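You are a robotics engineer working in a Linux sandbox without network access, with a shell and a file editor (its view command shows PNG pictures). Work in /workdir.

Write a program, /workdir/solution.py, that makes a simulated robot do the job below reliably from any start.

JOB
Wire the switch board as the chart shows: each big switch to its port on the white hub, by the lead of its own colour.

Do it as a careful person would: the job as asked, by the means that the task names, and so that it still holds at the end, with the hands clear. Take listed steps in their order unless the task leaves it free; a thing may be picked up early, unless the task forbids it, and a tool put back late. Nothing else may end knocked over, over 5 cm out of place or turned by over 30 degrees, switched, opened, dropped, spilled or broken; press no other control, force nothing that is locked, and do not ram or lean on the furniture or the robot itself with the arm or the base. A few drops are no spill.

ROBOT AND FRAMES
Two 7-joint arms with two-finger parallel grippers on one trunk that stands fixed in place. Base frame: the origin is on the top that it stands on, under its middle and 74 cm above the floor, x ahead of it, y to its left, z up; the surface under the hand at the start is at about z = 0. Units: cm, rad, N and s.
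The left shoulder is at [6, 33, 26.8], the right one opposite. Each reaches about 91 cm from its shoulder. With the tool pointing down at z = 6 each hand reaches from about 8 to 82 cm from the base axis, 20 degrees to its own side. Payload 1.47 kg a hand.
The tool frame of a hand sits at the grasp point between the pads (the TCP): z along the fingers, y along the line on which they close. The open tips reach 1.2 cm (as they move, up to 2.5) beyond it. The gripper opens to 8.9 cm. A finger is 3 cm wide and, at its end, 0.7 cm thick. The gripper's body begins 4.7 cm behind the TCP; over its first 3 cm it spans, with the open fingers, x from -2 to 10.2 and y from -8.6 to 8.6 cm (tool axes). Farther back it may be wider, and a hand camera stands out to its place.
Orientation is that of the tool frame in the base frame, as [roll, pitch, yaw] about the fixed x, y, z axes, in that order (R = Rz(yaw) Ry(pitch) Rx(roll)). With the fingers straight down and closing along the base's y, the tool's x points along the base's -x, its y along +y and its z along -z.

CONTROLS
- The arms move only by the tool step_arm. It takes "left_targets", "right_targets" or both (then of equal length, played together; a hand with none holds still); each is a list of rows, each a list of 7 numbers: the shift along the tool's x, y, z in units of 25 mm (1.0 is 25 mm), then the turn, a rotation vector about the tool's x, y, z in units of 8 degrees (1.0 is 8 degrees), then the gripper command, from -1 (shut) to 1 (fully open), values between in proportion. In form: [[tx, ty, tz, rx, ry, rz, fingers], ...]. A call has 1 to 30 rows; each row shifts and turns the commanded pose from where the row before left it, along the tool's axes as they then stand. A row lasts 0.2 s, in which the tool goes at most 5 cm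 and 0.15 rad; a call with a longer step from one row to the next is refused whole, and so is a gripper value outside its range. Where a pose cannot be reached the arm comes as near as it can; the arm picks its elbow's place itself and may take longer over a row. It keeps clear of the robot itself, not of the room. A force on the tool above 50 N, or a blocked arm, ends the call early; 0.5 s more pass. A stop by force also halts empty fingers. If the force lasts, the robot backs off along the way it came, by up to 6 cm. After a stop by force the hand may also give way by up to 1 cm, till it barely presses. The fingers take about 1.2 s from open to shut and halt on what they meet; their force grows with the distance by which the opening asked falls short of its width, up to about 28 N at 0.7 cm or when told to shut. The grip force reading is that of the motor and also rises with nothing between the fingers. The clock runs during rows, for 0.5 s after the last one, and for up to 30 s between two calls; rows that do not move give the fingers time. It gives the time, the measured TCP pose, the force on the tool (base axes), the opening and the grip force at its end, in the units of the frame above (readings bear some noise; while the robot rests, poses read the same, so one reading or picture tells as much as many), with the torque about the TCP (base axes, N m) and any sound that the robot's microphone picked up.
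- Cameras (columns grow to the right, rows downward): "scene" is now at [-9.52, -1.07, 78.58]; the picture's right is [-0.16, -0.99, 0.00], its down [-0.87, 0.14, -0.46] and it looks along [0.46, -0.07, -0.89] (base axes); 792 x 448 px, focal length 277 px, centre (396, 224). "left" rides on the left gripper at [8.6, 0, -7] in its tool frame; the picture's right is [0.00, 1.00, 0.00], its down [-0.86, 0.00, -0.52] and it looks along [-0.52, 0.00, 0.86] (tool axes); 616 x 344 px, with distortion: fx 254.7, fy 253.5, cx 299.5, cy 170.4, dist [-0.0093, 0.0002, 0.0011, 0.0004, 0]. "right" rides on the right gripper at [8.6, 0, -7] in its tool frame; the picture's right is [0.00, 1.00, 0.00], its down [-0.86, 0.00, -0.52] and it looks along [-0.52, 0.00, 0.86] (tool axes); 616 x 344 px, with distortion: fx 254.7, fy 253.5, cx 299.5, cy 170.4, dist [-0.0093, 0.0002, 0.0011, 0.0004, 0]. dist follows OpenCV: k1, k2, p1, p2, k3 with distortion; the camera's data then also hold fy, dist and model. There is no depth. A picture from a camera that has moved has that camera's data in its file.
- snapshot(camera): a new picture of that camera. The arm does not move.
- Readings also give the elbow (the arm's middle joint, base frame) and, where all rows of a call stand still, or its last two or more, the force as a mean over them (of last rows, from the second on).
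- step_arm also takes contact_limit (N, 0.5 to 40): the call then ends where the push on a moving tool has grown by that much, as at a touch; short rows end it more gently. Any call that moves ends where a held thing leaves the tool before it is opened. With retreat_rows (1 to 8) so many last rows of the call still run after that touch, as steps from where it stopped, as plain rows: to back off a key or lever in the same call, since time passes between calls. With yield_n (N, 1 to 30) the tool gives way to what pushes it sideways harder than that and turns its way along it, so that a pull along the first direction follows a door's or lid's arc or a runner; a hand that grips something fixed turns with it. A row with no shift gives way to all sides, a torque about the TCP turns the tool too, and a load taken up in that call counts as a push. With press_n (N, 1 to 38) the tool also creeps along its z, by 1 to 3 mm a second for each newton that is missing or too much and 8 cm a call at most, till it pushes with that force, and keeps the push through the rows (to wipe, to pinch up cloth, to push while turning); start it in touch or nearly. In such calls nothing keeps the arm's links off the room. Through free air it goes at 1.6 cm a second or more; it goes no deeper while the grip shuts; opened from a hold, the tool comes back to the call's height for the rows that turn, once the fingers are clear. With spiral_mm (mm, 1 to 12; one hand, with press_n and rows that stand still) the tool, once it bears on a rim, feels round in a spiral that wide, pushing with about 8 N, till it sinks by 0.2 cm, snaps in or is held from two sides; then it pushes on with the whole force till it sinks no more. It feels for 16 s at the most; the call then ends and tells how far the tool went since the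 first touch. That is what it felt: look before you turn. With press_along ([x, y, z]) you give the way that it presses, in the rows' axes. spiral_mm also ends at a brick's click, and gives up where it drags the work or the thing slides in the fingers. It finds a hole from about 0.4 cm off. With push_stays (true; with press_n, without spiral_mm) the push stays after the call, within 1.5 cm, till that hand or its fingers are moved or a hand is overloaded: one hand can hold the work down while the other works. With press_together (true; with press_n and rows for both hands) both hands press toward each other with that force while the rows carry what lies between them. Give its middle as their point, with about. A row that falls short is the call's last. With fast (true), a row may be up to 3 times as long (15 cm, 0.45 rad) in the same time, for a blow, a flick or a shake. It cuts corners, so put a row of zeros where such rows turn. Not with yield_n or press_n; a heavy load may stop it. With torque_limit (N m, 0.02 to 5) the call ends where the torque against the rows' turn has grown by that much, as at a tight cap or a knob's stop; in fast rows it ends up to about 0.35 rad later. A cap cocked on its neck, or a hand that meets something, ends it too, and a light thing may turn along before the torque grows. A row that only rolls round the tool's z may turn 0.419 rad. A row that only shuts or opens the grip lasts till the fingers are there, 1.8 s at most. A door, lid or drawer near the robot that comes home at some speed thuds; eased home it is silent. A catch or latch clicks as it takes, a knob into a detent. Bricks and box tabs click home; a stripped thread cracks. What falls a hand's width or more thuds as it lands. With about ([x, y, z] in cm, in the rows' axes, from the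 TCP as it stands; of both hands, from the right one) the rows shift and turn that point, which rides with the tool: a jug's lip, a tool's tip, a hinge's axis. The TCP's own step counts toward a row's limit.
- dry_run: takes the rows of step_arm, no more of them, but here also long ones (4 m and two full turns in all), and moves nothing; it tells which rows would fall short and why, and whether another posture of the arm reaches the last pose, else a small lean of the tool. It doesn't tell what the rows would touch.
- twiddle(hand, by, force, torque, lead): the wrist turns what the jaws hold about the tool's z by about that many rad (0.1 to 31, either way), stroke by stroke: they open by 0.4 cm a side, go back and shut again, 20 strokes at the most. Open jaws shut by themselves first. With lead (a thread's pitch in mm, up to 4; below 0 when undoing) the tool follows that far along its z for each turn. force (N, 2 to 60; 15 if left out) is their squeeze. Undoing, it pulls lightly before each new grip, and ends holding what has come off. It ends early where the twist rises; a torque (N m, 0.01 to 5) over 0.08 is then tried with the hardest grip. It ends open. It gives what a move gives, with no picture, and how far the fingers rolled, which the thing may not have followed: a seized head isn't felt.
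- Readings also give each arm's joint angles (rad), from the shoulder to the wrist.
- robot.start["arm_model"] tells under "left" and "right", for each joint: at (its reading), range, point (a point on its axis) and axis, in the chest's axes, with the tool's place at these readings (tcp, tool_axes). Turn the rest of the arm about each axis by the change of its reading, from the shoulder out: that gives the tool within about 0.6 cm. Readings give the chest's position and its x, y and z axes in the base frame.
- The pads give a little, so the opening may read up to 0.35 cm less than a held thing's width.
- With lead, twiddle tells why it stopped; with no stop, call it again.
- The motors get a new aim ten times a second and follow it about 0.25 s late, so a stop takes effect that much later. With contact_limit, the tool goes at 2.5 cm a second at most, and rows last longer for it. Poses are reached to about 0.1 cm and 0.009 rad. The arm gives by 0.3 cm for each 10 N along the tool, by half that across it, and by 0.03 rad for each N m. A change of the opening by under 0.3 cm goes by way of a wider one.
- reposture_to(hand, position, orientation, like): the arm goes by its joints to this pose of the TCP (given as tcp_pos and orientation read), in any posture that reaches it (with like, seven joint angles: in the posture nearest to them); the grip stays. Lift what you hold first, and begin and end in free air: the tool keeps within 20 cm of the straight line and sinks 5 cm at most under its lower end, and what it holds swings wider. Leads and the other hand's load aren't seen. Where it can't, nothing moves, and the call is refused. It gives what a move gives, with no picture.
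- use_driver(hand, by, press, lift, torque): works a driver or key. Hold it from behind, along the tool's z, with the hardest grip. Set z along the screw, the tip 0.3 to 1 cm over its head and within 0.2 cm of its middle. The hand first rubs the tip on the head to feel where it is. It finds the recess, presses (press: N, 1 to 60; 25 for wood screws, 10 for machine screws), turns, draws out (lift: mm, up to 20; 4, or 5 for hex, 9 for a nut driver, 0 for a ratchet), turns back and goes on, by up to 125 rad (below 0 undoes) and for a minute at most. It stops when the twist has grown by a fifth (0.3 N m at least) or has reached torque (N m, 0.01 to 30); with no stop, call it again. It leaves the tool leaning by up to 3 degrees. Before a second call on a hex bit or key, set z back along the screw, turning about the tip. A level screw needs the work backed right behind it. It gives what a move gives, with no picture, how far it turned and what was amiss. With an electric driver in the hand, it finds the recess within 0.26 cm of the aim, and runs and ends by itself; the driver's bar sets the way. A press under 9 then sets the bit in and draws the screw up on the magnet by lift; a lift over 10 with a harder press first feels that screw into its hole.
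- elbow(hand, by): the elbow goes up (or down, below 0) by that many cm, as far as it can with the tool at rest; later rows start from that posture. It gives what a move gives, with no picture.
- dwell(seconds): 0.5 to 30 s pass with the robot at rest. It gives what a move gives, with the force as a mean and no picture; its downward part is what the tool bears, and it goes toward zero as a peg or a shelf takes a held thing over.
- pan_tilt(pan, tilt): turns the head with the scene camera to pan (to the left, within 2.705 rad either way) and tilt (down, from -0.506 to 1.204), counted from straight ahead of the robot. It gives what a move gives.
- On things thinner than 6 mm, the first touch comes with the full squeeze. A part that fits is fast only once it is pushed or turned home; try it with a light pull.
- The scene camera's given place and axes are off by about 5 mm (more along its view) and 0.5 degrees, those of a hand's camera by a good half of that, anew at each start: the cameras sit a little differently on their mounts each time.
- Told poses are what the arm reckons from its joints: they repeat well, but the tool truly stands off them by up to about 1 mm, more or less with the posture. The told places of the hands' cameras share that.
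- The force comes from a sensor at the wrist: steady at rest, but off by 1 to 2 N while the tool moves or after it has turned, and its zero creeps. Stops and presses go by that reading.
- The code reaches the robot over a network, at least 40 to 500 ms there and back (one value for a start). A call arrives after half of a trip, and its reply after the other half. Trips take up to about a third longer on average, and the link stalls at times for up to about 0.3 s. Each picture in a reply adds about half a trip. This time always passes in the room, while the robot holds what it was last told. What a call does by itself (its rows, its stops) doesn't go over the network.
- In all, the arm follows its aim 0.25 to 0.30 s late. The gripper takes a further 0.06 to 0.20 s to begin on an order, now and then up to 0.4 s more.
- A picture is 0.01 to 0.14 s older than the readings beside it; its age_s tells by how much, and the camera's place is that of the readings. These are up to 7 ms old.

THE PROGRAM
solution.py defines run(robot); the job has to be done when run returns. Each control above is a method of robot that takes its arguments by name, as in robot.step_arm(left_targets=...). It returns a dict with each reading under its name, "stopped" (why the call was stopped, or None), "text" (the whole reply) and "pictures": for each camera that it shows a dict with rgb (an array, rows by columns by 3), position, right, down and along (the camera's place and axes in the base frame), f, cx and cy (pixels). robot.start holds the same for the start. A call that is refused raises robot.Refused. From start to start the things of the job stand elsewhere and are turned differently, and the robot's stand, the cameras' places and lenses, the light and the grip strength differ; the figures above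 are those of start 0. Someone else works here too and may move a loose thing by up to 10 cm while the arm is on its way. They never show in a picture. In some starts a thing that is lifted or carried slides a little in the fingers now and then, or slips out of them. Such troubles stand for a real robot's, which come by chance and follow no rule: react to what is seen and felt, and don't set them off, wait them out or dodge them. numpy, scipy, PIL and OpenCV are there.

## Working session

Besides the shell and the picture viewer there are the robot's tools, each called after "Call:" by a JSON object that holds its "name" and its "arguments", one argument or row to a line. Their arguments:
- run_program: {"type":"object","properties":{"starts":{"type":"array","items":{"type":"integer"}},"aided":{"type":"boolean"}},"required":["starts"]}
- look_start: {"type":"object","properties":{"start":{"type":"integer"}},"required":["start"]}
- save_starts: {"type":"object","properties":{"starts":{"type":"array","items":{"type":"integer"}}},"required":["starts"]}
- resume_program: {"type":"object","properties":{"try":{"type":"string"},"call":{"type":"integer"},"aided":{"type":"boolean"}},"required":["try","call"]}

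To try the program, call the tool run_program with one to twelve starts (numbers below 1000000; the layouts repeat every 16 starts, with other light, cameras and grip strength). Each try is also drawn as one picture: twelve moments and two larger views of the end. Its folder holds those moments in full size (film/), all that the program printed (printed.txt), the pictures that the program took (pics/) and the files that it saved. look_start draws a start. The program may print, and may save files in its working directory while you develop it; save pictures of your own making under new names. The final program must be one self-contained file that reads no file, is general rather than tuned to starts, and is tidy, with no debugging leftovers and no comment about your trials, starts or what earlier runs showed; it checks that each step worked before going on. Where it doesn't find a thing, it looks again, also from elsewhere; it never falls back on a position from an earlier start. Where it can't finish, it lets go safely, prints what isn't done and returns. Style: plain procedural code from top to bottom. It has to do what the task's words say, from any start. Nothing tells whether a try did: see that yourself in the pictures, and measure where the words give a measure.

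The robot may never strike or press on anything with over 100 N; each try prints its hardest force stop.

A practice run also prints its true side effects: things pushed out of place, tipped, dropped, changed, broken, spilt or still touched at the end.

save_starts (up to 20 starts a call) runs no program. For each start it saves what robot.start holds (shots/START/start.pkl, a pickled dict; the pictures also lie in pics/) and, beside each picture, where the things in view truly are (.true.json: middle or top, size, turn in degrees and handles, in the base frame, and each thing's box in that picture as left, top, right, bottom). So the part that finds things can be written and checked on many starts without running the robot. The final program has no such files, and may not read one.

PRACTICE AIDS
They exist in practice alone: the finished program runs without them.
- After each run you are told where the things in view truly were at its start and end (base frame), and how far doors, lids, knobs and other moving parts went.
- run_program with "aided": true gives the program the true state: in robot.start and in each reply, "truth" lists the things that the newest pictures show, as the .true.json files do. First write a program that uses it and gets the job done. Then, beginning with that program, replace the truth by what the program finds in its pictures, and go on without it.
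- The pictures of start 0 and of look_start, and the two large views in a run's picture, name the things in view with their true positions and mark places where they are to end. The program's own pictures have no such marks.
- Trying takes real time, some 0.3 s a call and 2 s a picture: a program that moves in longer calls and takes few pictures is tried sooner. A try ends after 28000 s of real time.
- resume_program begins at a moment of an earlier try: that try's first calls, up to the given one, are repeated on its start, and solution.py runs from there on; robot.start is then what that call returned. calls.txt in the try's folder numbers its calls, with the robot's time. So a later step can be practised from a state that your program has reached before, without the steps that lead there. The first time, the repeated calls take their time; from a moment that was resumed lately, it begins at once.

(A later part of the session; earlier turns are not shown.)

```bash
cd /workdir; ls; ls src; wc -l src/*; cat mk.sh; python3 dev/why.py 22 22 29
```

```text
dev
mk.sh
pics
runs
shots
solution.py
src
src_006
src_014
src_020
start0
v
a_head.py
b_vision.py
c_plugs.py
d_motion.py
e_job.py
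z_dev.py
   68 src/a_head.py
  318 src/b_vision.py
  160 src/c_plugs.py
  153 src/d_motion.py
  508 src/e_job.py
   87 src/z_dev.py
 1294 total
#!/bin/sh
cd /workdir
if [ "$1" = final ]; then cat src/[a-y]_*.py > solution.py; else cat src/[a-z]_*.py > solution.py; fi
python3 -c "import solution" && wc -l solution.py
22 #84 red > 1 F | insp [38.09 10.66 0.6 0.74 0. 0. ] al-0.60 d([-1.38 0.77], [-3.53 0.16]) #94 take STOP   take!
22 #107 red > 1 F | insp [38.64 10.1 0.6 0.73 0. 0. ] al-0.60 d([-1.37 0.79], [-3.53 0.2]) #117 take STOP   take!
22 #160 green > 4 F | insp [43.12 -8.88 0.6 -1.12 0. 0. ] alNone PULL
22 #190 green > 4 F | insp [34.41 -6.81 0.6 -1.04 0. 0. ] al-0.60 d([-3.52 -0.91], [-3.78 -0.48]) #203  STOP  
22 #214 green > 4 F | insp [33.79 -6.8 0.6 -1.12 0. 0. ] al-0.60 d([1.35 0.65], [3.8 0.17]) #225 take STOP  the force on the tool p !!#225
22 #275 red > red T | insp [29.58 18.44 0.6 1.23 0. 0. ] al-0.60 d([0. 0.], [ 1.5 -3.2]) h1.00/1.22/0.25 h0.98/1.22/-0.09 spiral REGRIP
22 #312 red > 1 F | insp [39.44 10.56 0.6 0.38 0. 0. ] al-0.60 d([-0.84 0.74], [-3.53 0.73]) #322 take STOP   take!
22 #337 red > 1 F | insp [40.14 9.37 0.6 0.24 0. 0. ] al-1.10 d([-1.45 1.7], [-3.39 1.22]) #347 take STOP   take!
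22 #360 red > 1 F | insp [41.61 8.42 0.6 0.19 0. 0. ] alNone PULL
22 #494 yellow > 3 F | insp [36.23 33.13 0.6 -0. 0. 0. ] al-3.00 d([-1.49 3.], [-3.99 2.51])
29 #79 red > 1 F | insp [36. -0.97 1.2 0.62 -0.23 -0.07] al-2.00 d([0. 0.], [-3.49 0.59]) #90  STOP  
29 #134 green > 4 F | insp [ 39.54 -19.84 0.6 -1.12 0. 0. ] alNone PULL
29 #162 green > 4 F | insp [ 30.86 -17.77 0.6 -1.02 0. 0. ] al-0.60 d([0.75 1.64], [-3.77 -0.57]) h0.99/1.27/-0.12 #177 insert STOP   #178  STOP   #179  STOP  
29 #252 red > red T | insp [29.85 12.3 0.6 0.92 0. 0. ] al-0.60 d([0. 0.], [-3.5 -0.49]) #259 take STOP   h1.00/1.19/-0.03 h0.99/1.19/0.04
```

```bash
cd /workdir; cat src/a_*.py src/b_*.py
```

```text
"""Wire the switch board as its chart shows.

The left hand is raised out of the way. The right hand finds the board, reads the chart and the
hub's labels, and then takes the ten plugs one by one from the table and pushes each into its
socket until it snaps home. Lengths are in cm, angles in rad, forces in N; places are in the
base frame.
"""
import contextlib
import itertools

import cv2
import numpy as np
from scipy import ndimage
from scipy.optimize import least_squares, linear_sum_assignment
from scipy.spatial.transform import Rotation

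UP = np.array([0.0, 0.0, 1.0])
LEVEL = np.array([1.0, 1.0, 0.0])
SIGNS = np.array(list(itertools.product((1, -1), repeat=3)))

# Each colour as seen against the table's own colour: direction (degrees) and strength.
COLOURS = {"red": (33, 0.24), "orange": (57, 0.235), "yellow": (83, 0.24),
           "green": (177, 0.16), "blue": (254, 0.29)}

# A plug along its own axis, counted from the middle of its body.
BODY = np.array([1.37, 0.6, 0.6])    # half sizes
SLEEVE_END = -2.28
PIN_TIP = 2.75
PIN_LENGTH = 1.4
CORD_RADIUS = 0.2
LEAD_LENGTH = 40.0    # between its plugs, without a pull
CIRCLE = np.array([(0, np.cos(angle), np.sin(angle)) for angle in np.arange(10) * np.pi / 5])
BODY_CORNERS = np.concatenate([SIGNS * (BODY - 0.24 + 0.24 * axis) for axis in np.eye(3)])
SLEEVE_CORNERS = np.r_[0.48 * CIRCLE + [-BODY[0], 0, 0], 0.28 * CIRCLE + [SLEEVE_END, 0, 0]]
STUB_CORNERS = np.concatenate([CORD_RADIUS * CIRCLE + [SLEEVE_END - back, 0, 0] for back in (0, 0.8)])

# How far a fit may change a plug's pose [x, y, z, yaw, pitch, roll].
FLAT = (1, 1, 0, 0.5, 0, 0)
FREE = (1, 1, 0.5, 0.5, 0.2, 0.1)

# The board and the chart.
SOCKET_Z, BOARD_TOP = 3.3, 6.2
CAP_Z, CAP_RADIUS, CAP_SETBACK = 5.8, 2.2, 3.0
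RING_RADII = (0.55, 1.12)
PORT_RADIUS = 0.25
LABEL_RISE = 1.55
CHART_LEAN = 0.45

# The arm.
SHOULDER = np.array([6.0, -33.0, 0.0])
WRIST_LENGTH = 24.7    # from the wrist to the grasp point
REACH = 69.0           # from the shoulder to the wrist, with some to spare
TRAVEL_Z = 9.5         # at this height the fingers and a held plug clear the board
FINGER_TIP, FINGER_HALF_WIDTH, FINGER_THICKNESS = 2.42, 1.6, 0.7
GENTLE = 5.5           # a force that neither unplugs a lead nor drags the board
WIDE, AJAR, SHUT = 8.9, 2.3, 0.0
FINGER_CORNERS = SIGNS * [FINGER_HALF_WIDTH, AJAR / 2 + FINGER_THICKNESS, FINGER_TIP]
HAND_CORNERS = np.r_[FINGER_CORNERS, SIGNS * [1.0, 3.0, 1.6], SIGNS * [1.0, 5.0, 0.1] + [0, 0, -3.7],
                     SIGNS * [6.1, 6.0, 1.5] + [4.1, 0, -6.2]]
POSTURE = [-1.15, 0.6, 2.1, 2.2, -0.5, 1.3]    # the first six joints, far from all their stops

# Edges of a wide open finger in the tool frame, with y counted from the pad.
FINGER_EDGES = [((1.62, 0.27, 0.9), (1.62, 0.52, 0.9)), ((0.9, 0.05, 1.16), (-0.9, 0.05, 1.16)),
                ((-1.57, 0.05, 0.6), (-1.57, 0.05, -1.2)), ((1.62, 0.65, -0.1), (1.62, 0.65, 0.8))]

# Places from which the hand looks for plugs: ahead and left of the board's middle, height, lean.
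LOOKOUTS = [(-15, -3, 25, 0), (-10, -16, 18, 0), (-10, 14, 18, 0), (-5, 2, 16, 0), (-17, -3, 25, -0.4)]
ATTEMPTS = 50


# ---------------------------------------------------------------- geometry and pictures

def heading(yaw):
    return np.array([np.cos(yaw), np.sin(yaw), 0.0])


def leftward(yaw):
    return np.array([-np.sin(yaw), np.cos(yaw), 0.0])


def wrap(angle):
    return (angle + np.pi) % (2 * np.pi) - np.pi


def turn(rotvec):
    return Rotation.from_rotvec(rotvec).as_matrix()


def tool_axes(yaw, lean=0.0):
    """Fingers down, the camera looking toward yaw; lean tips the fingers ahead."""
    return turn([0, 0, yaw]) @ turn([0, -lean, 0]) @ np.diag([-1.0, 1.0, -1.0])


def make_view(picture):
    return {"rgb": np.asarray(picture["rgb"], np.float32),
            "at": np.array(picture["position"], float),
            "axes": np.array([picture["right"], picture["down"], picture["along"]], float).T,
            "focal": np.array([picture["f"], picture.get("fy", picture["f"])]),
            "centre": np.array([picture["cx"], picture["cy"]]),
            "dist": np.array(picture.get("dist", np.zeros(5)), float)}


def project(view, points):
    local = (np.asarray(points, float) - view["at"]) @ view["axes"]
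    depth = np.maximum(local[..., 2], 0.3 * np.hypot(local[..., 0], local[..., 1]) + 1e-6)
    x, y = local[..., 0] / depth, local[..., 1] / depth
    k1, k2, p1, p2, k3 = view["dist"]
    r = x * x + y * y
    gain = 1 + r * (k1 + r * (k2 + r * k3))
    bent = np.stack([x * gain + 2 * p1 * x * y + p2 * (r + 2 * x * x),
                     y * gain + p1 * (r + 2 * y * y) + 2 * p2 * x * y], -1)
    return bent * view["focal"] + view["centre"]


def rays(view, pixels):
    flat = ((np.asarray(pixels, float) - view["centre"]) / view["focal"]).reshape(-1, 1, 2)
    flat = cv2.undistortPoints(flat, np.eye(3), view["dist"]).reshape(-1, 2)
    out = np.c_[flat, np.ones(len(flat))] @ view["axes"].T
    out /= np.linalg.norm(out, axis=1, keepdims=True)
    return out.reshape(np.shape(pixels)[:-1] + (3,))


def point_at_height(view, pixel, height):
    ray = rays(view, pixel)
    return view["at"] + ray * (height - view["at"][2]) / ray[2]


def grid(origin, across, down, span_across, span_down, step):
    """Points of a plane, laid out like a picture."""
    a = np.arange(span_across[0], span_across[1] + step / 2, step)
    b = np.arange(span_down[0], span_down[1] + step / 2, step)
    return origin + a[None, :, None] * across + b[:, None, None] * down


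def sample(view, layer, points, outside=0.0):
    """What a layer of the picture shows at a two-dimensional array of points."""
    pixels = project(view, points).astype(np.float32)
    return cv2.remap(layer, pixels[..., 0], pixels[..., 1], cv2.INTER_LINEAR,
                     borderValue=(outside,) * 3)


def table_colour(view, middle):
    seen = sample(view, view["rgb"], grid(middle, heading(0), leftward(0), (-6, 6), (-20, 20), 0.5))
    return np.median(seen[seen.max(axis=2) > 60], axis=0)


def add_colours(view, table, blur=0.6):
    """Adds, for each lead colour, the share of every pixel that shows it. More blur sees into deeper shade."""
    smooth = cv2.GaussianBlur(view["rgb"], (0, 0), blur)
    share = (smooth + 1) / table
    share /= share.sum(axis=2, keepdims=True)
    a = (share[..., 0] - share[..., 1]) / np.sqrt(2)
    b = (share[..., 0] + share[..., 1] - 2 * share[..., 2]) / np.sqrt(6)
    view["tint"] = np.hypot(a, b).astype(np.float32)
    view["grey"] = view["rgb"].mean(axis=2)
    nearest = np.argmin([abs(wrap(np.arctan2(b, a) - np.radians(way))) for way, _ in COLOURS.values()], 0)
    lit = np.clip((blur * np.ptp(smooth, axis=2) - 6) / 4.8, 0, 1)
    for index, (colour, (_, strength)) in enumerate(COLOURS.items()):
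        amount = np.clip(2 * view["tint"] / strength - 0.5, 0, 1)
        view[colour] = (amount * lit * (nearest == index)).astype(np.float32)
    view["fingers"] = ((smooth.max(axis=2) < 0.55 * table.mean()) & (view["tint"] < 0.12)).astype(np.float32)
    view["fingers"][:round(view["centre"][1])] = 0
    return view


def peak(scores):
    """Row and column of the highest score, finer than a cell, and that score."""
    row, col = np.unravel_index(np.argmax(scores), scores.shape)
    blobs, _ = ndimage.label(scores > scores[row, col] - 0.1)
    weight = (scores - scores[row, col] + 0.1) * (blobs == blobs[row, col])
    return np.array(ndimage.center_of_mass(weight)), scores[row, col]


# ---------------------------------------------------------------- the board and the chart

def find_switch_row(view):
    """Rough places of the five switches' sockets from their round caps, or None."""
    step = 0.25
    points = grid(CAP_Z * UP, leftward(0), heading(0), (-50, 55), (20, 75), step)
    caps = {}
    for colour in COLOURS:
        radius = ndimage.distance_transform_edt(sample(view, view[colour], points) > 0.4) * step
        radius = ndimage.gaussian_filter(radius, 1.5)
        tops = (radius == ndimage.maximum_filter(radius, 15)) & (abs(radius - CAP_RADIUS) < 1.0)
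        caps[colour] = points[tops][np.argsort(abs(radius[tops] - CAP_RADIUS))[:4]]
    best, row = 0.8, None
    for choice in itertools.product(*caps.values()):
        choice = np.array(choice)
        if np.diff(np.sort(choice[:, 1])).min() > 2 * CAP_RADIUS:
            yaw = row_yaw(choice)
            scatter = np.std(choice @ heading(yaw))
            if scatter < best:
                best, row = scatter, choice - CAP_SETBACK * heading(yaw) + (SOCKET_Z - CAP_Z) * UP
    return None if row is None else dict(zip(COLOURS, row))


def row_yaw(points):
    """The direction into the face on which a row of sockets lies."""
    points = np.array(list(points))
    return -np.arctan(np.polyfit(points[:, 1], points[:, 0], 1)[0])


def face_patch(place, yaw, half_width, half_height, step):
    return grid(place, -leftward(yaw), -UP, (-half_width, half_width), (-half_height, half_height), step)


def caps_in_place(view, sockets, yaw):
    """False if a hand's view shows that the switches' caps are not behind these sockets."""
    shown = []
    for colour in COLOURS:
        cap = sockets[colour] + CAP_SETBACK * heading(yaw) + (CAP_Z - SOCKET_Z) * UP
        rim = cap + 0.75 * CAP_RADIUS * CIRCLE[:, ::-1]
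        shown += [share > 0.05 for point, share in zip(rim, sample(view, view[colour], rim[None])[0])
                  if in_clear_view(view, point, 3)]
    return len(shown) < 6 or np.mean(shown) > 0.75


def disc(radius, half_size, step):
    span = np.arange(-half_size, half_size + step / 2, step)
    return np.clip((radius - np.hypot(*np.meshgrid(span, span))) / 0.12 + 0.5, 0, 1).astype(np.float32)


def match_pattern(patch, pattern, faintest):
    """How like a pattern each part of a patch is, up to 1; a part of fainter contrast scores less."""
    even = np.full_like(pattern, 1 / pattern.size)
    mean, square = [cv2.matchTemplate(layer, even, cv2.TM_CCORR) for layer in (patch, patch ** 2)]
    agreement = cv2.matchTemplate(patch, even * (pattern - pattern.mean()) / pattern.std(), cv2.TM_CCORR)
    return agreement / np.sqrt(np.maximum(square - mean ** 2, faintest ** 2))


def in_clear_view(view, place, margin=25):
    """Whether a place shows in a hand's picture, some pixels away from its edges and from the fingers."""
    pixel = project(view, place)
    across, down = pixel - view["centre"]
    hidden = down > 50 - margin and abs(across) < 20 + 13 * view["gap"] + 0.6 * down + 6 * margin
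    return not hidden and (pixel > margin).all() and (pixel + margin < view["grey"].shape[::-1]).all()


def find_socket(view, place, yaw, name, reach, narrow=False):
    """The pixel of a socket near a place: a switch's ring, named by its colour, or a numbered port.

    With narrow, only as much of a ring is used as shows between the fingers."""
    step = 0.025
    if name not in COLOURS:
        size, layer = 0.45, view["grey"] / 40
        pattern = -disc(PORT_RADIUS, size, step)
    else:
        size, layer = 1.4, view[name]
        pattern = disc(RING_RADII[1], size, step) - disc(RING_RADII[0], size, step)
    patch = sample(view, layer, face_patch(place, yaw, reach + size, reach + size, step))
    if narrow and name in COLOURS:
        side = round((size - BODY[1]) / step)
        patch, pattern = patch[:, side:-side], pattern[:, side:-side]
    (row, col), score = peak(match_pattern(patch, pattern, 0.15))
    if score < 0.7:
        return None
    return project(view, place - (col * step - reach) * leftward(yaw) - (row * step - reach) * UP)


def find_ports(view, place, yaw):
    """The pixels of the hub's evenly spaced ports around a place, left to right, or None."""
    step, size = 0.05, 0.5
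    points = face_patch(place, yaw, 10.5, 1.3, step)
    patch = sample(view, view["grey"], points)
    scores = match_pattern(patch, -disc(PORT_RADIUS, size, step), 6)
    rim = round(size / step)
    tops = (scores == ndimage.maximum_filter(scores, 31)) & (scores > 0.7)
    spots = points[rim:-rim, rim:-rim][tops][np.argsort(-scores[tops])[:8]]
    for row in itertools.combinations(sorted(spots, key=lambda spot: -spot[1]), len(COLOURS)):
        if np.ptp(np.diff(row, axis=0), axis=0).max() < 0.25:
            pixels = [find_socket(view, spot, yaw, number, 0.2) for number, spot in enumerate(row)]
            if all(pixel is not None for pixel in pixels):
                return pixels
    return None


def word_shape(patch):
    """The dark lettering of an upright patch, without its frame and brought to one size, or None."""
    ink = np.clip(1 - patch / max(np.percentile(patch, 80), 1), 0, 1)
    ink = np.maximum(ink - ndimage.maximum_filter(ink, (1, 7)).min(axis=0), 0)
    ink = np.maximum(ink - ndimage.grey_opening(ink, (1, ink.shape[1] // 3)), 0)
    parts, _ = ndimage.label(ink > 0.5 * np.percentile(ink, 98))
    height, width = ink.shape
    letters = [(rows, cols) for rows, cols in ndimage.find_objects(parts)
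               if rows.start < height / 2 < rows.stop and rows.stop - rows.start > 0.25 * height
               and cols.start > 0 and cols.stop < width]
    if not letters:
        return None
    top, bottom = np.median([(rows.start, rows.stop) for rows, _ in letters], axis=0).astype(int)
    word = ink[top:bottom, min(c.start for _, c in letters):max(c.stop for _, c in letters)]
    word = cv2.GaussianBlur(cv2.resize(word, (64, 16), interpolation=cv2.INTER_AREA), (0, 0), 1.0)
    word -= word.mean()
    return word.ravel() / np.linalg.norm(word)


def chart_words(view, place, yaw):
    """For each colour, the word that the chart behind a place shows right of its drawn lead, or None."""
    right, down = -leftward(yaw), -np.cos(CHART_LEAN) * UP - np.sin(CHART_LEAN) * heading(yaw)
    points = grid(place * LEVEL + 10 * heading(yaw), right, down, (-28, 22), (-28, -5.5), 0.1)
    ends = []
    for colour in COLOURS:
        drawn = points[ndimage.binary_opening(sample(view, view[colour], points) > 0.3, iterations=2)]
        if len(drawn) == 0:
            return None
        ends.append(drawn[drawn @ right > np.max(drawn @ right) - 1.6].mean(axis=0))
    if np.ptp(np.array(ends) @ right) > 2:
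        return None
    words = [word_shape(sample(view, view["grey"], grid(end, right, down, (1.6, 12.6), (-1.3, 1.3), 0.05)))
             for end in ends]
    return None if any(word is None for word in words) else dict(zip(COLOURS, words))


def match_labels(words, view, ports, yaw):
    """For each colour, the number of the port whose label is the chart's word, or None."""
    half = np.linalg.norm(ports[1] - ports[0]) / 2
    labels = [word_shape(sample(view, view["grey"], face_patch(port + LABEL_RISE * UP, yaw, half, 0.65, 0.02)))
              for port in ports]
    if any(label is None for label in labels):
        return None
    likeness = np.array(list(words.values())) @ np.array(labels).T
    rows, cols = linear_sum_assignment(-likeness)
    DBG['like']=likeness;DBG['labels']=labels
    if likeness[rows, cols].mean() < 0.5 or (likeness.argmax(axis=1) == cols).sum() < len(cols) - 1:
        return None
    return dict(zip(words, cols))


# ---------------------------------------------------------------- where a hand's camera sits

def mounted(view, error):
    """A hand's view with its camera shifted and turned on the mount (tool axes)."""
    axes = view["tool"][1]
    return dict(view, at=view["told"][0] + axes @ error[:3], axes=turn(axes @ error[3:]) @ view["told"][1])


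def finger_outline(views):
    """Points on the open fingers' edges, the pixels at which they show, and the edges' normals."""
    view = views[0]
    place, axes = view["tool"]
    light = cv2.GaussianBlur(np.max([v["grey"] for v in views], axis=0), (0, 0), 0.7)
    points, normals = [], []
    for side, edge in itertools.product((1, -1), FINGER_EDGES):
        line = place + ((np.linspace(*edge, 6) + [0, view["gap"] / 2, 0]) * [1, side, 1]) @ axes.T
        du, dv = np.diff(project(view, line[[0, -1]]), axis=0)[0]
        points += list(line)
        normals += [np.array([-dv, du]) / np.hypot(du, dv)] * len(line)
    points, normals = np.array(points), np.array(normals)
    pixels = project(view, points)
    middles = np.repeat([half.mean(axis=0) for half in np.split(pixels, 2)], len(pixels) // 2, axis=0)
    normals *= np.sign(((pixels - middles) * normals).sum(axis=1))[:, None]

    def contrast(at):
        outer, inner = [ndimage.map_coordinates(light, np.moveaxis(at + s * normals, -1, 0)[::-1], order=1)
                        for s in (1, -1)]
        return outer - inner

    shifts = np.array(list(itertools.product(np.arange(-0.8, 0.81, 0.07), repeat=3)))
    tried = project(view, points + shifts[:, None])
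    pixels = tried[np.argmax(np.minimum(contrast(tried), 40).sum(axis=1))]
    offsets = np.arange(-3, 3.01, 0.2)
    profile = contrast(pixels + offsets[:, None, None] * normals)
    weight = np.maximum(profile - 0.6 * profile.max(axis=0), 1e-9)
    return points, pixels + (offsets @ weight / weight.sum(axis=0))[:, None] * normals, normals


def fit_mount(views, sightings, sockets):
    """The camera's error on its mount and the sockets' places, from the fingers' outline and
    from sightings (view, socket's name, pixel) of the sockets, which lie in one level row."""
    points, pixels, normals = finger_outline(views)
    names = list(sockets)
    yaw = row_yaw(sockets.values())
    places = np.array(list(sockets.values()))

    def row(x):
        return {name: x[7] * heading(x[6]) + offset * leftward(x[6]) + SOCKET_Z * UP
                for name, offset in zip(names, x[8:])}

    def misfit(x):
        at = row(x)
        edges = ((project(mounted(views[0], x[:6]), points) - pixels) * normals).sum(axis=1)
        seen = [project(mounted(view, x[:6]), at[name]) - pixel for view, name, pixel in sightings]
        return np.concatenate([edges, *seen, x[:3] / 0.5, x[3:6] / 0.006])

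    start = np.r_[np.zeros(6), yaw, np.mean(places @ heading(yaw)), places @ leftward(yaw)]
    fit = least_squares(misfit, start, loss="soft_l1")
    return fit.x[:6], row(fit.x), np.sqrt(np.mean(fit.fun ** 2))
```

```bash
cd /workdir; cat src/c_*.py src/d_*.py
```

```text
# ---------------------------------------------------------------- seeing plugs
# A plug's pose is [x, y, z, yaw, pitch, roll]; its pin points along yaw and rises with pitch.

def plug_axes(plug):
    return Rotation.from_euler("ZYX", [plug[3], -plug[4], plug[5]]).as_matrix()


def outside(corners, pixels):
    """How far pixels lie outside the convex outline of some corners; below 0 is inside."""
    hull = cv2.convexHull(corners.astype(np.float32), returnPoints=False)[:, 0]
    edges = corners[np.roll(hull, -1)] - corners[hull]
    normals = edges[:, ::-1] * [1, -1] / np.maximum(np.linalg.norm(edges, axis=1, keepdims=True), 1e-9)
    return (normals @ pixels.T - (normals * corners[hull]).sum(axis=1, keepdims=True)).max(axis=0)


def plug_outline(view, plug, pixels, parts=(BODY_CORNERS, SLEEVE_CORNERS, STUB_CORNERS)):
    axes = plug_axes(plug)
    return np.min([outside(project(view, plug[:3] + part @ axes.T), pixels) for part in parts], axis=0)


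def pixels_per_cm(view, place):
    return view["focal"][0] / max((place - view["at"]) @ view["axes"][:, 2], 1.0)


def window(view, colour, place):
    """The pixels around a place, how much each shows a colour, and how freely it could."""
    corners = project(view, place + np.array(list(itertools.product((-3.4, 3.4), (-3.4, 3.4), (-1, 1)))))
    size = view["grey"].shape[::-1]
    (left, top), (right, bottom) = np.clip([corners.min(axis=0), corners.max(axis=0)], 0, size).astype(int)
    rows, cols = np.mgrid[top:bottom, left:right].reshape(2, -1)
    own = view[colour][rows, cols]
    hidden = cv2.dilate(np.max([view[name] for name in [*COLOURS, "fingers"] if name != colour], axis=0), None)
    return np.c_[cols, rows].astype(float), own, np.maximum(1 - hidden[rows, cols], own > 0.8)


def plug_misfit(view, plug, seen):
    pixels, own, free = seen
    return (np.clip(0.5 - plug_outline(view, plug, pixels) / 2, 0, 1) - own) * (0.15 + 0.85 * free)


def fit_plug(views, colour, plug, slack):
    """The pose near a given one whose outline fits best; slack is how far each part may stray."""
    windows = []
    for view in views:
        pixels, own, free = window(view, colour, plug[:3])
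        near = plug_outline(view, plug, pixels) < 0.8 * pixels_per_cm(view, plug[:3])
        windows.append((pixels[near], own[near], free[near]))
    spread = np.diag(slack)[np.flatnonzero(slack)]

    def misfit(x):
        return np.concatenate([x, *(plug_misfit(view, plug + x @ spread, seen) for view, seen in zip(views, windows))])

    return plug + least_squares(misfit, np.zeros(len(spread)), x_scale=0.3, ftol=1e-4, max_nfev=25).x @ spread


def plug_score(view, colour, plug):
    """From 0 to 1, how surely a view shows a plug of this colour in this pose."""
    pixels, own, free = window(view, colour, plug[:3])
    scale = pixels_per_cm(view, plug[:3])
    body = plug_outline(view, plug, pixels, [BODY_CORNERS]) / scale
    whole = plug_outline(view, plug, pixels) / scale
    inner, tail, rim = body < -0.08, (whole < 0) & (body > 0), (whole > 0.2) & (whole < 0.7)
    if inner.sum() < 0.8 * scale ** 2:
        return 0.0
    filled, tailed, spilt = [(own[part].sum() + 0.5) / (free[part].sum() + 1) for part in (inner, tail, rim)]
    return min(filled, 2.2 * own[inner].mean(), 0.4 + tailed, 1.3 - 1.2 * spilt, 1.0)


def has_cord(view, colour, plug):
    """Whether a cord of its colour goes on behind a plug, or could beyond the picture's edge."""
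    behind = np.array([[plug[:3] - distance * heading(plug[3] + bend) for bend in np.arange(-1.2, 1.2, 0.02)]
                       for distance in np.arange(4.5, 8, 0.25)])
    return (sample(view, view[colour], behind).max(axis=1) > 0.3).sum() >= 8 or project(view, behind[6, 60])[1] < 0


def find_plugs(view, colour, points):
    """The plugs of a colour that lie on a level grid of points, the surest first."""
    step = np.linalg.norm(points[0, 1] - points[0, 0])
    own = (sample(view, view[colour], points) > 0.55).astype(np.uint8)
    brush = cv2.getStructuringElement(cv2.MORPH_ELLIPSE, (round(0.4 / step) * 2 + 1,) * 2)
    solid = cv2.morphologyEx(own, cv2.MORPH_CLOSE, brush) & (sample(view, view["tint"], points) > 0.07)
    width = cv2.GaussianBlur(cv2.distanceTransform(solid, cv2.DIST_L2, 5) * step, (0, 0), 0.25 / step)
    plugs = []
    for _ in range(14):
        place, half_width = points[np.unravel_index(np.argmax(width), width.shape)], width.max()
        if half_width < 0.33:
            break
        width[np.linalg.norm(points - place, axis=2) < max(0.8, 1.5 * half_width)] = 0
        if half_width > 1.7:
            continue
        seen = window(view, colour, place)
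        tries = [np.r_[place + shift * heading(yaw), yaw, 0, 0]
                 for yaw in np.arange(-np.pi, np.pi, np.pi / 9) for shift in (-0.4, 0.4)]
        tries.sort(key=lambda plug: np.sum(plug_misfit(view, plug, seen) ** 2))
        other_way = next(plug for plug in tries if abs(wrap(plug[3] - tries[0][3])) > 1)
        plug = min((fit_plug([view], colour, start, FLAT) for start in (tries[0], other_way)),
                   key=lambda plug: np.sum(plug_misfit(view, plug, seen) ** 2))
        score = plug_score(view, colour, plug)
        if score > 0.75 and has_cord(view, colour, plug) and all(
                np.linalg.norm(plug[:3] - other[:3]) > 1.0 for _, other in plugs):
            plugs.append((score, plug))
            width[(abs((points - plug[:3]) @ plug_axes(plug)) < [2.4, 0.9, 1]).all(axis=2)] = 0
    return [plug for _, plug in sorted(plugs, key=lambda found: -found[0])]


def find_pieces(views, level):
    """Points over a level grid and, for each colour, at which of them the views agree on that colour."""
    points = level + np.arange(CORD_RADIUS, 4.5, 0.2)[:, None, None, None] * UP
    shown, hidden = dict.fromkeys(COLOURS, 0), 0
    for view in views:
        pixels = project(view, np.concatenate(points)).astype(np.float32)
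        hidden += cv2.remap(view["fingers"], pixels, None, cv2.INTER_NEAREST, borderValue=1)
        for name in COLOURS:
            shown[name] += 1 * (cv2.remap(view[name], pixels, None, cv2.INTER_LINEAR) > 0.4)
    return points, {name: ((count >= 2) & (count + hidden >= len(views))).reshape(points.shape[:3])
                    for name, count in shown.items()}


def find_clutter(views, colour, plug):
    """Points around a plug that other pieces of leads fill, and whether each piece is thicker than a cord."""
    views = [dict(view, **{name: cv2.erode(view[name], None) for name in COLOURS}) for view in views]
    for view in views:
        pixels = window(view, colour, plug[:3])[0]
        cols, rows = pixels[plug_outline(view, plug, pixels) < 2].astype(int).T
        view[colour][rows, cols] = 0
    level = grid(plug[:3] * LEVEL, heading(plug[3]), leftward(plug[3]), (-9, 9), (-8, 8), 0.15)
    points, pieces = find_pieces(views, level)
    along, across, _ = np.moveaxis((points - plug[:3]) @ plug_axes(plug), -1, 0)
    pieces[colour] &= (along > SLEEVE_END) | (abs(across) > 0.3 - 0.25 * along)
    filled = np.any(list(pieces.values()), axis=0)
    solid = np.any([ndimage.binary_opening(piece, np.ones((2, 5, 5))) for piece in pieces.values()], axis=0)
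    return points[filled], solid[filled]


def find_cord(views, colour, start):
    """Straight stretches of a cord that lie low. For each: a pose like a plug's that points toward
    a start, about how far that is along the cord, and how much else lies where the fingers would go."""
    step = 0.2
    level = grid(start * LEVEL, heading(0), leftward(0), (-26, 14), (-20, 20), step)
    points, pieces = find_pieces(views, level)
    filled = np.any(list(pieces.values()), axis=(0, 1))
    toll = step * np.select([pieces[colour].any(axis=0), ndimage.binary_dilation(filled)], [1, 3], 6)
    ways = 6 * np.maximum(np.linalg.norm(level - start * LEVEL, axis=2) - 3, 0)
    for _ in range(len(level)):
        ways = np.minimum(ways, ndimage.minimum_filter(ways, 3) + toll)
    low = np.nonzero(pieces[colour] & (points[..., 2] < 1.5))
    cord, ways, others = points[low], ways[low[1:]], level[filled]
    stretches = []
    for place, way in zip(cord[::15], ways[::15]):
        near = cord[np.linalg.norm(cord - place, axis=1) < FINGER_HALF_WIDTH]
        middle = near.mean(axis=0)
        spread, axes = np.linalg.eigh(np.cov(near[:, :2].T, bias=True))
        if spread[1] > 0.5 and spread[0] < 0.1:
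            yaw = np.arctan2(*axes[::-1, 1] * np.sign((start - middle)[:2] @ axes[:, 1]))
            along, across, _ = abs((others - middle) @ turn(yaw * UP)).T
            crowd = np.sum((along < 1.8) & (across > 0.5) & (across < 1.8)) * step ** 2
            stretches.append((np.r_[middle[:2], CORD_RADIUS, yaw, 0, 0], way - ways.min() + 3, crowd))
    return stretches


# ---------------------------------------------------------------- moving and looking
# A pose is a place and a matrix of tool axes. The dict job holds the robot and what is known so far.

def read_pose(reply, hand="right"):
    return (np.array(reply[hand + "_tcp_pos"], float),
            Rotation.from_euler("xyz", reply[hand + "_orientation"]).as_matrix())


def rows_through(poses, gap, step):
    rows = []
    for (place, axes), (goal, goal_axes) in zip(poses, poses[1:]):
        rotvec = Rotation.from_matrix(axes.T @ goal_axes).as_rotvec()
        count = int(max(np.linalg.norm(goal - place) / step, np.linalg.norm(rotvec) / 0.14)) + 1
        for index in range(count):
            shift = (goal - place) @ axes @ turn(rotvec * index / count) / count
            rows.append(np.r_[shift / 2.5, rotvec / count / np.radians(8), 2 * gap / WIDE - 1].tolist())
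    return rows


def move(job, *poses, step=3.5, **options):
    """Takes the right hand through some poses; False if it was stopped on the way."""
    rows = rows_through([read_pose(job["now"]), *poses], job["gap"], step)
    for first in range(0, len(rows), 30):
        job["now"] = job["robot"].step_arm(right_targets=rows[first:first + 30], **options)
        job["heard"] += "".join(job["now"]["text"].split("heard")[1:])
        if job["now"]["stopped"]:
            return False
    return True


def strain(job):
    return np.linalg.norm(job["now"]["right_wrist_force"])


def ease(job, *poses):
    """Moves slowly, and only while little pushes or pulls at the hand; False if it was stopped."""
    return move(job, *poses, step=0.35, contact_limit=max(GENTLE - strain(job), 2))


def nudge(job, shift, **options):
    place, axes = read_pose(job["now"])
    return move(job, (place + shift, axes), **options)


def set_gap(job, gap):
    job["gap"] = gap
    nudge(job, np.zeros(3))
    return job["now"]["right_finger_gap"]


def settle(job, pose, point=np.zeros(3)):
    """Trims the hand's pose until a point of the tool frame is where that pose puts it."""
    for _ in range(3):
        place, axes = read_pose(job["now"])
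        error = pose[0] + pose[1] @ point - place - axes @ point
        if np.linalg.norm(error) > 0.6 or np.linalg.norm(axes - pose[1]) > 0.1:
            return False
        if np.linalg.norm(error @ axes * [0.4, 1, 1]) < 0.06 or strain(job) > 3:
            break
        nudge(job, error)
    return True


def reaching(place, axes, hinge=None):
    """The tool's axes, tipped about a hinge just as far as the arm needs to get to a place."""
    outward = (place - SHOULDER) * LEVEL
    if hinge is None:
        hinge = np.cross(outward, UP) / np.linalg.norm(outward)
    for angle in np.arange(0, 0.7, 0.02):
        tipped = turn(angle * hinge) @ axes
        if np.linalg.norm(outward - WRIST_LENGTH * tipped[:, 2] * LEVEL) < REACH:
            break
    return tipped


def above(pose):
    return pose[0] * LEVEL + max(pose[0][2], TRAVEL_Z) * UP, pose[1]


def travel(job, pose, **options):
    """Takes the hand over a pose at travel height, turning it the way round that the wrist allows."""
    poses = [above(read_pose(job["now"])), above(pose)]
    yaws = [wrap(np.arctan2(-axes[1, 0], -axes[0, 0]) + 1.2) - 1.2 for _, axes in poses]
    if np.ptp(yaws) > 2:
        middle = (poses[0][0] + poses[1][0]) / 2
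        poses.insert(1, (middle, reaching(middle, tool_axes(np.mean(yaws)))))
    return move(job, *poses, **options)


def carry(job, pose):
    """Travels with a lead in the hand; False if a cord holds it back."""
    return travel(job, pose, contact_limit=max(GENTLE - strain(job), 2)) and strain(job) < GENTLE


def reset_posture(job):
    """Brings the elbow to where no joint is near its stop, with the hand staying in its pose."""
    like = [*POSTURE, float(np.clip(job["now"]["right_joint angles"][6], -1.9, 1.9))]
    with contextlib.suppress(job["robot"].Refused):
        job["now"] = job["robot"].reposture_to(hand="right", position=job["now"]["right_tcp_pos"],
                                               orientation=job["now"]["right_orientation"], like=like)


def steady_arm(job):
    """Resets the posture if the upper arm is nearly upright, where small moves make the joints swing."""
    if abs(job["now"]["right_joint angles"][1]) < 0.45:
        reset_posture(job)


def go_home(job):
    travel(job, (by_board(job, *LOOKOUTS[0][:3]), tool_axes(job["yaw"])))
    reset_posture(job)


def look(job):
    view = make_view(job["robot"].snapshot(camera="right")["pictures"]["right"])
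    view.update(told=(view["at"], view["axes"]), tool=read_pose(job["now"]), gap=job["now"]["right_finger_gap"])
    if job["table"] is None:
        job["table"] = table_colour(view, view["tool"][0] * LEVEL)
    return add_colours(mounted(view, job["mount"]), job["table"])


def look_from(job, place, yaw, lean=0.0):
    travel(job, (place, reaching(place, tool_axes(yaw, lean))))
    return look(job)


def look_around(job, place, yaw):
    """Three pictures of what lies under a place: from its right, from its left and from behind."""
    beside = [place + 5 * heading(yaw) + left * leftward(yaw) + UP for left in (-8, 8)]
    return [look_from(job, side, yaw, -0.35) for side in beside] + [look_from(job, place, yaw)]


def look_at_board(job, ahead, left, height, lean):
    """A picture from a place that is counted from the middle of the board's face."""
    return look_from(job, by_board(job, ahead, left, height), job["yaw"], lean)


def by_board(job, ahead, left, height):
    ends = sorted(job["sockets"].values(), key=lambda place: place[1])
    return (ends[0] + ends[-1]) / 2 * LEVEL + ahead * heading(job["yaw"]) + left * leftward(job["yaw"]) + height * UP


def past_face(job, points):
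    """How far points lie beyond the board's face; below 0 is in front of it."""
    return (points - by_board(job, 0, 0, 0)) @ heading(job["yaw"])


def out_of_the_open(job, points):
    """How far points lie outside the free part of the table in front of the board."""
    offsets = (points - by_board(job, -18, 0, 0)) @ turn(job["yaw"] * UP)
    return np.maximum(abs(offsets[..., :2]) - [10, 20], 0).sum(axis=-1)
```

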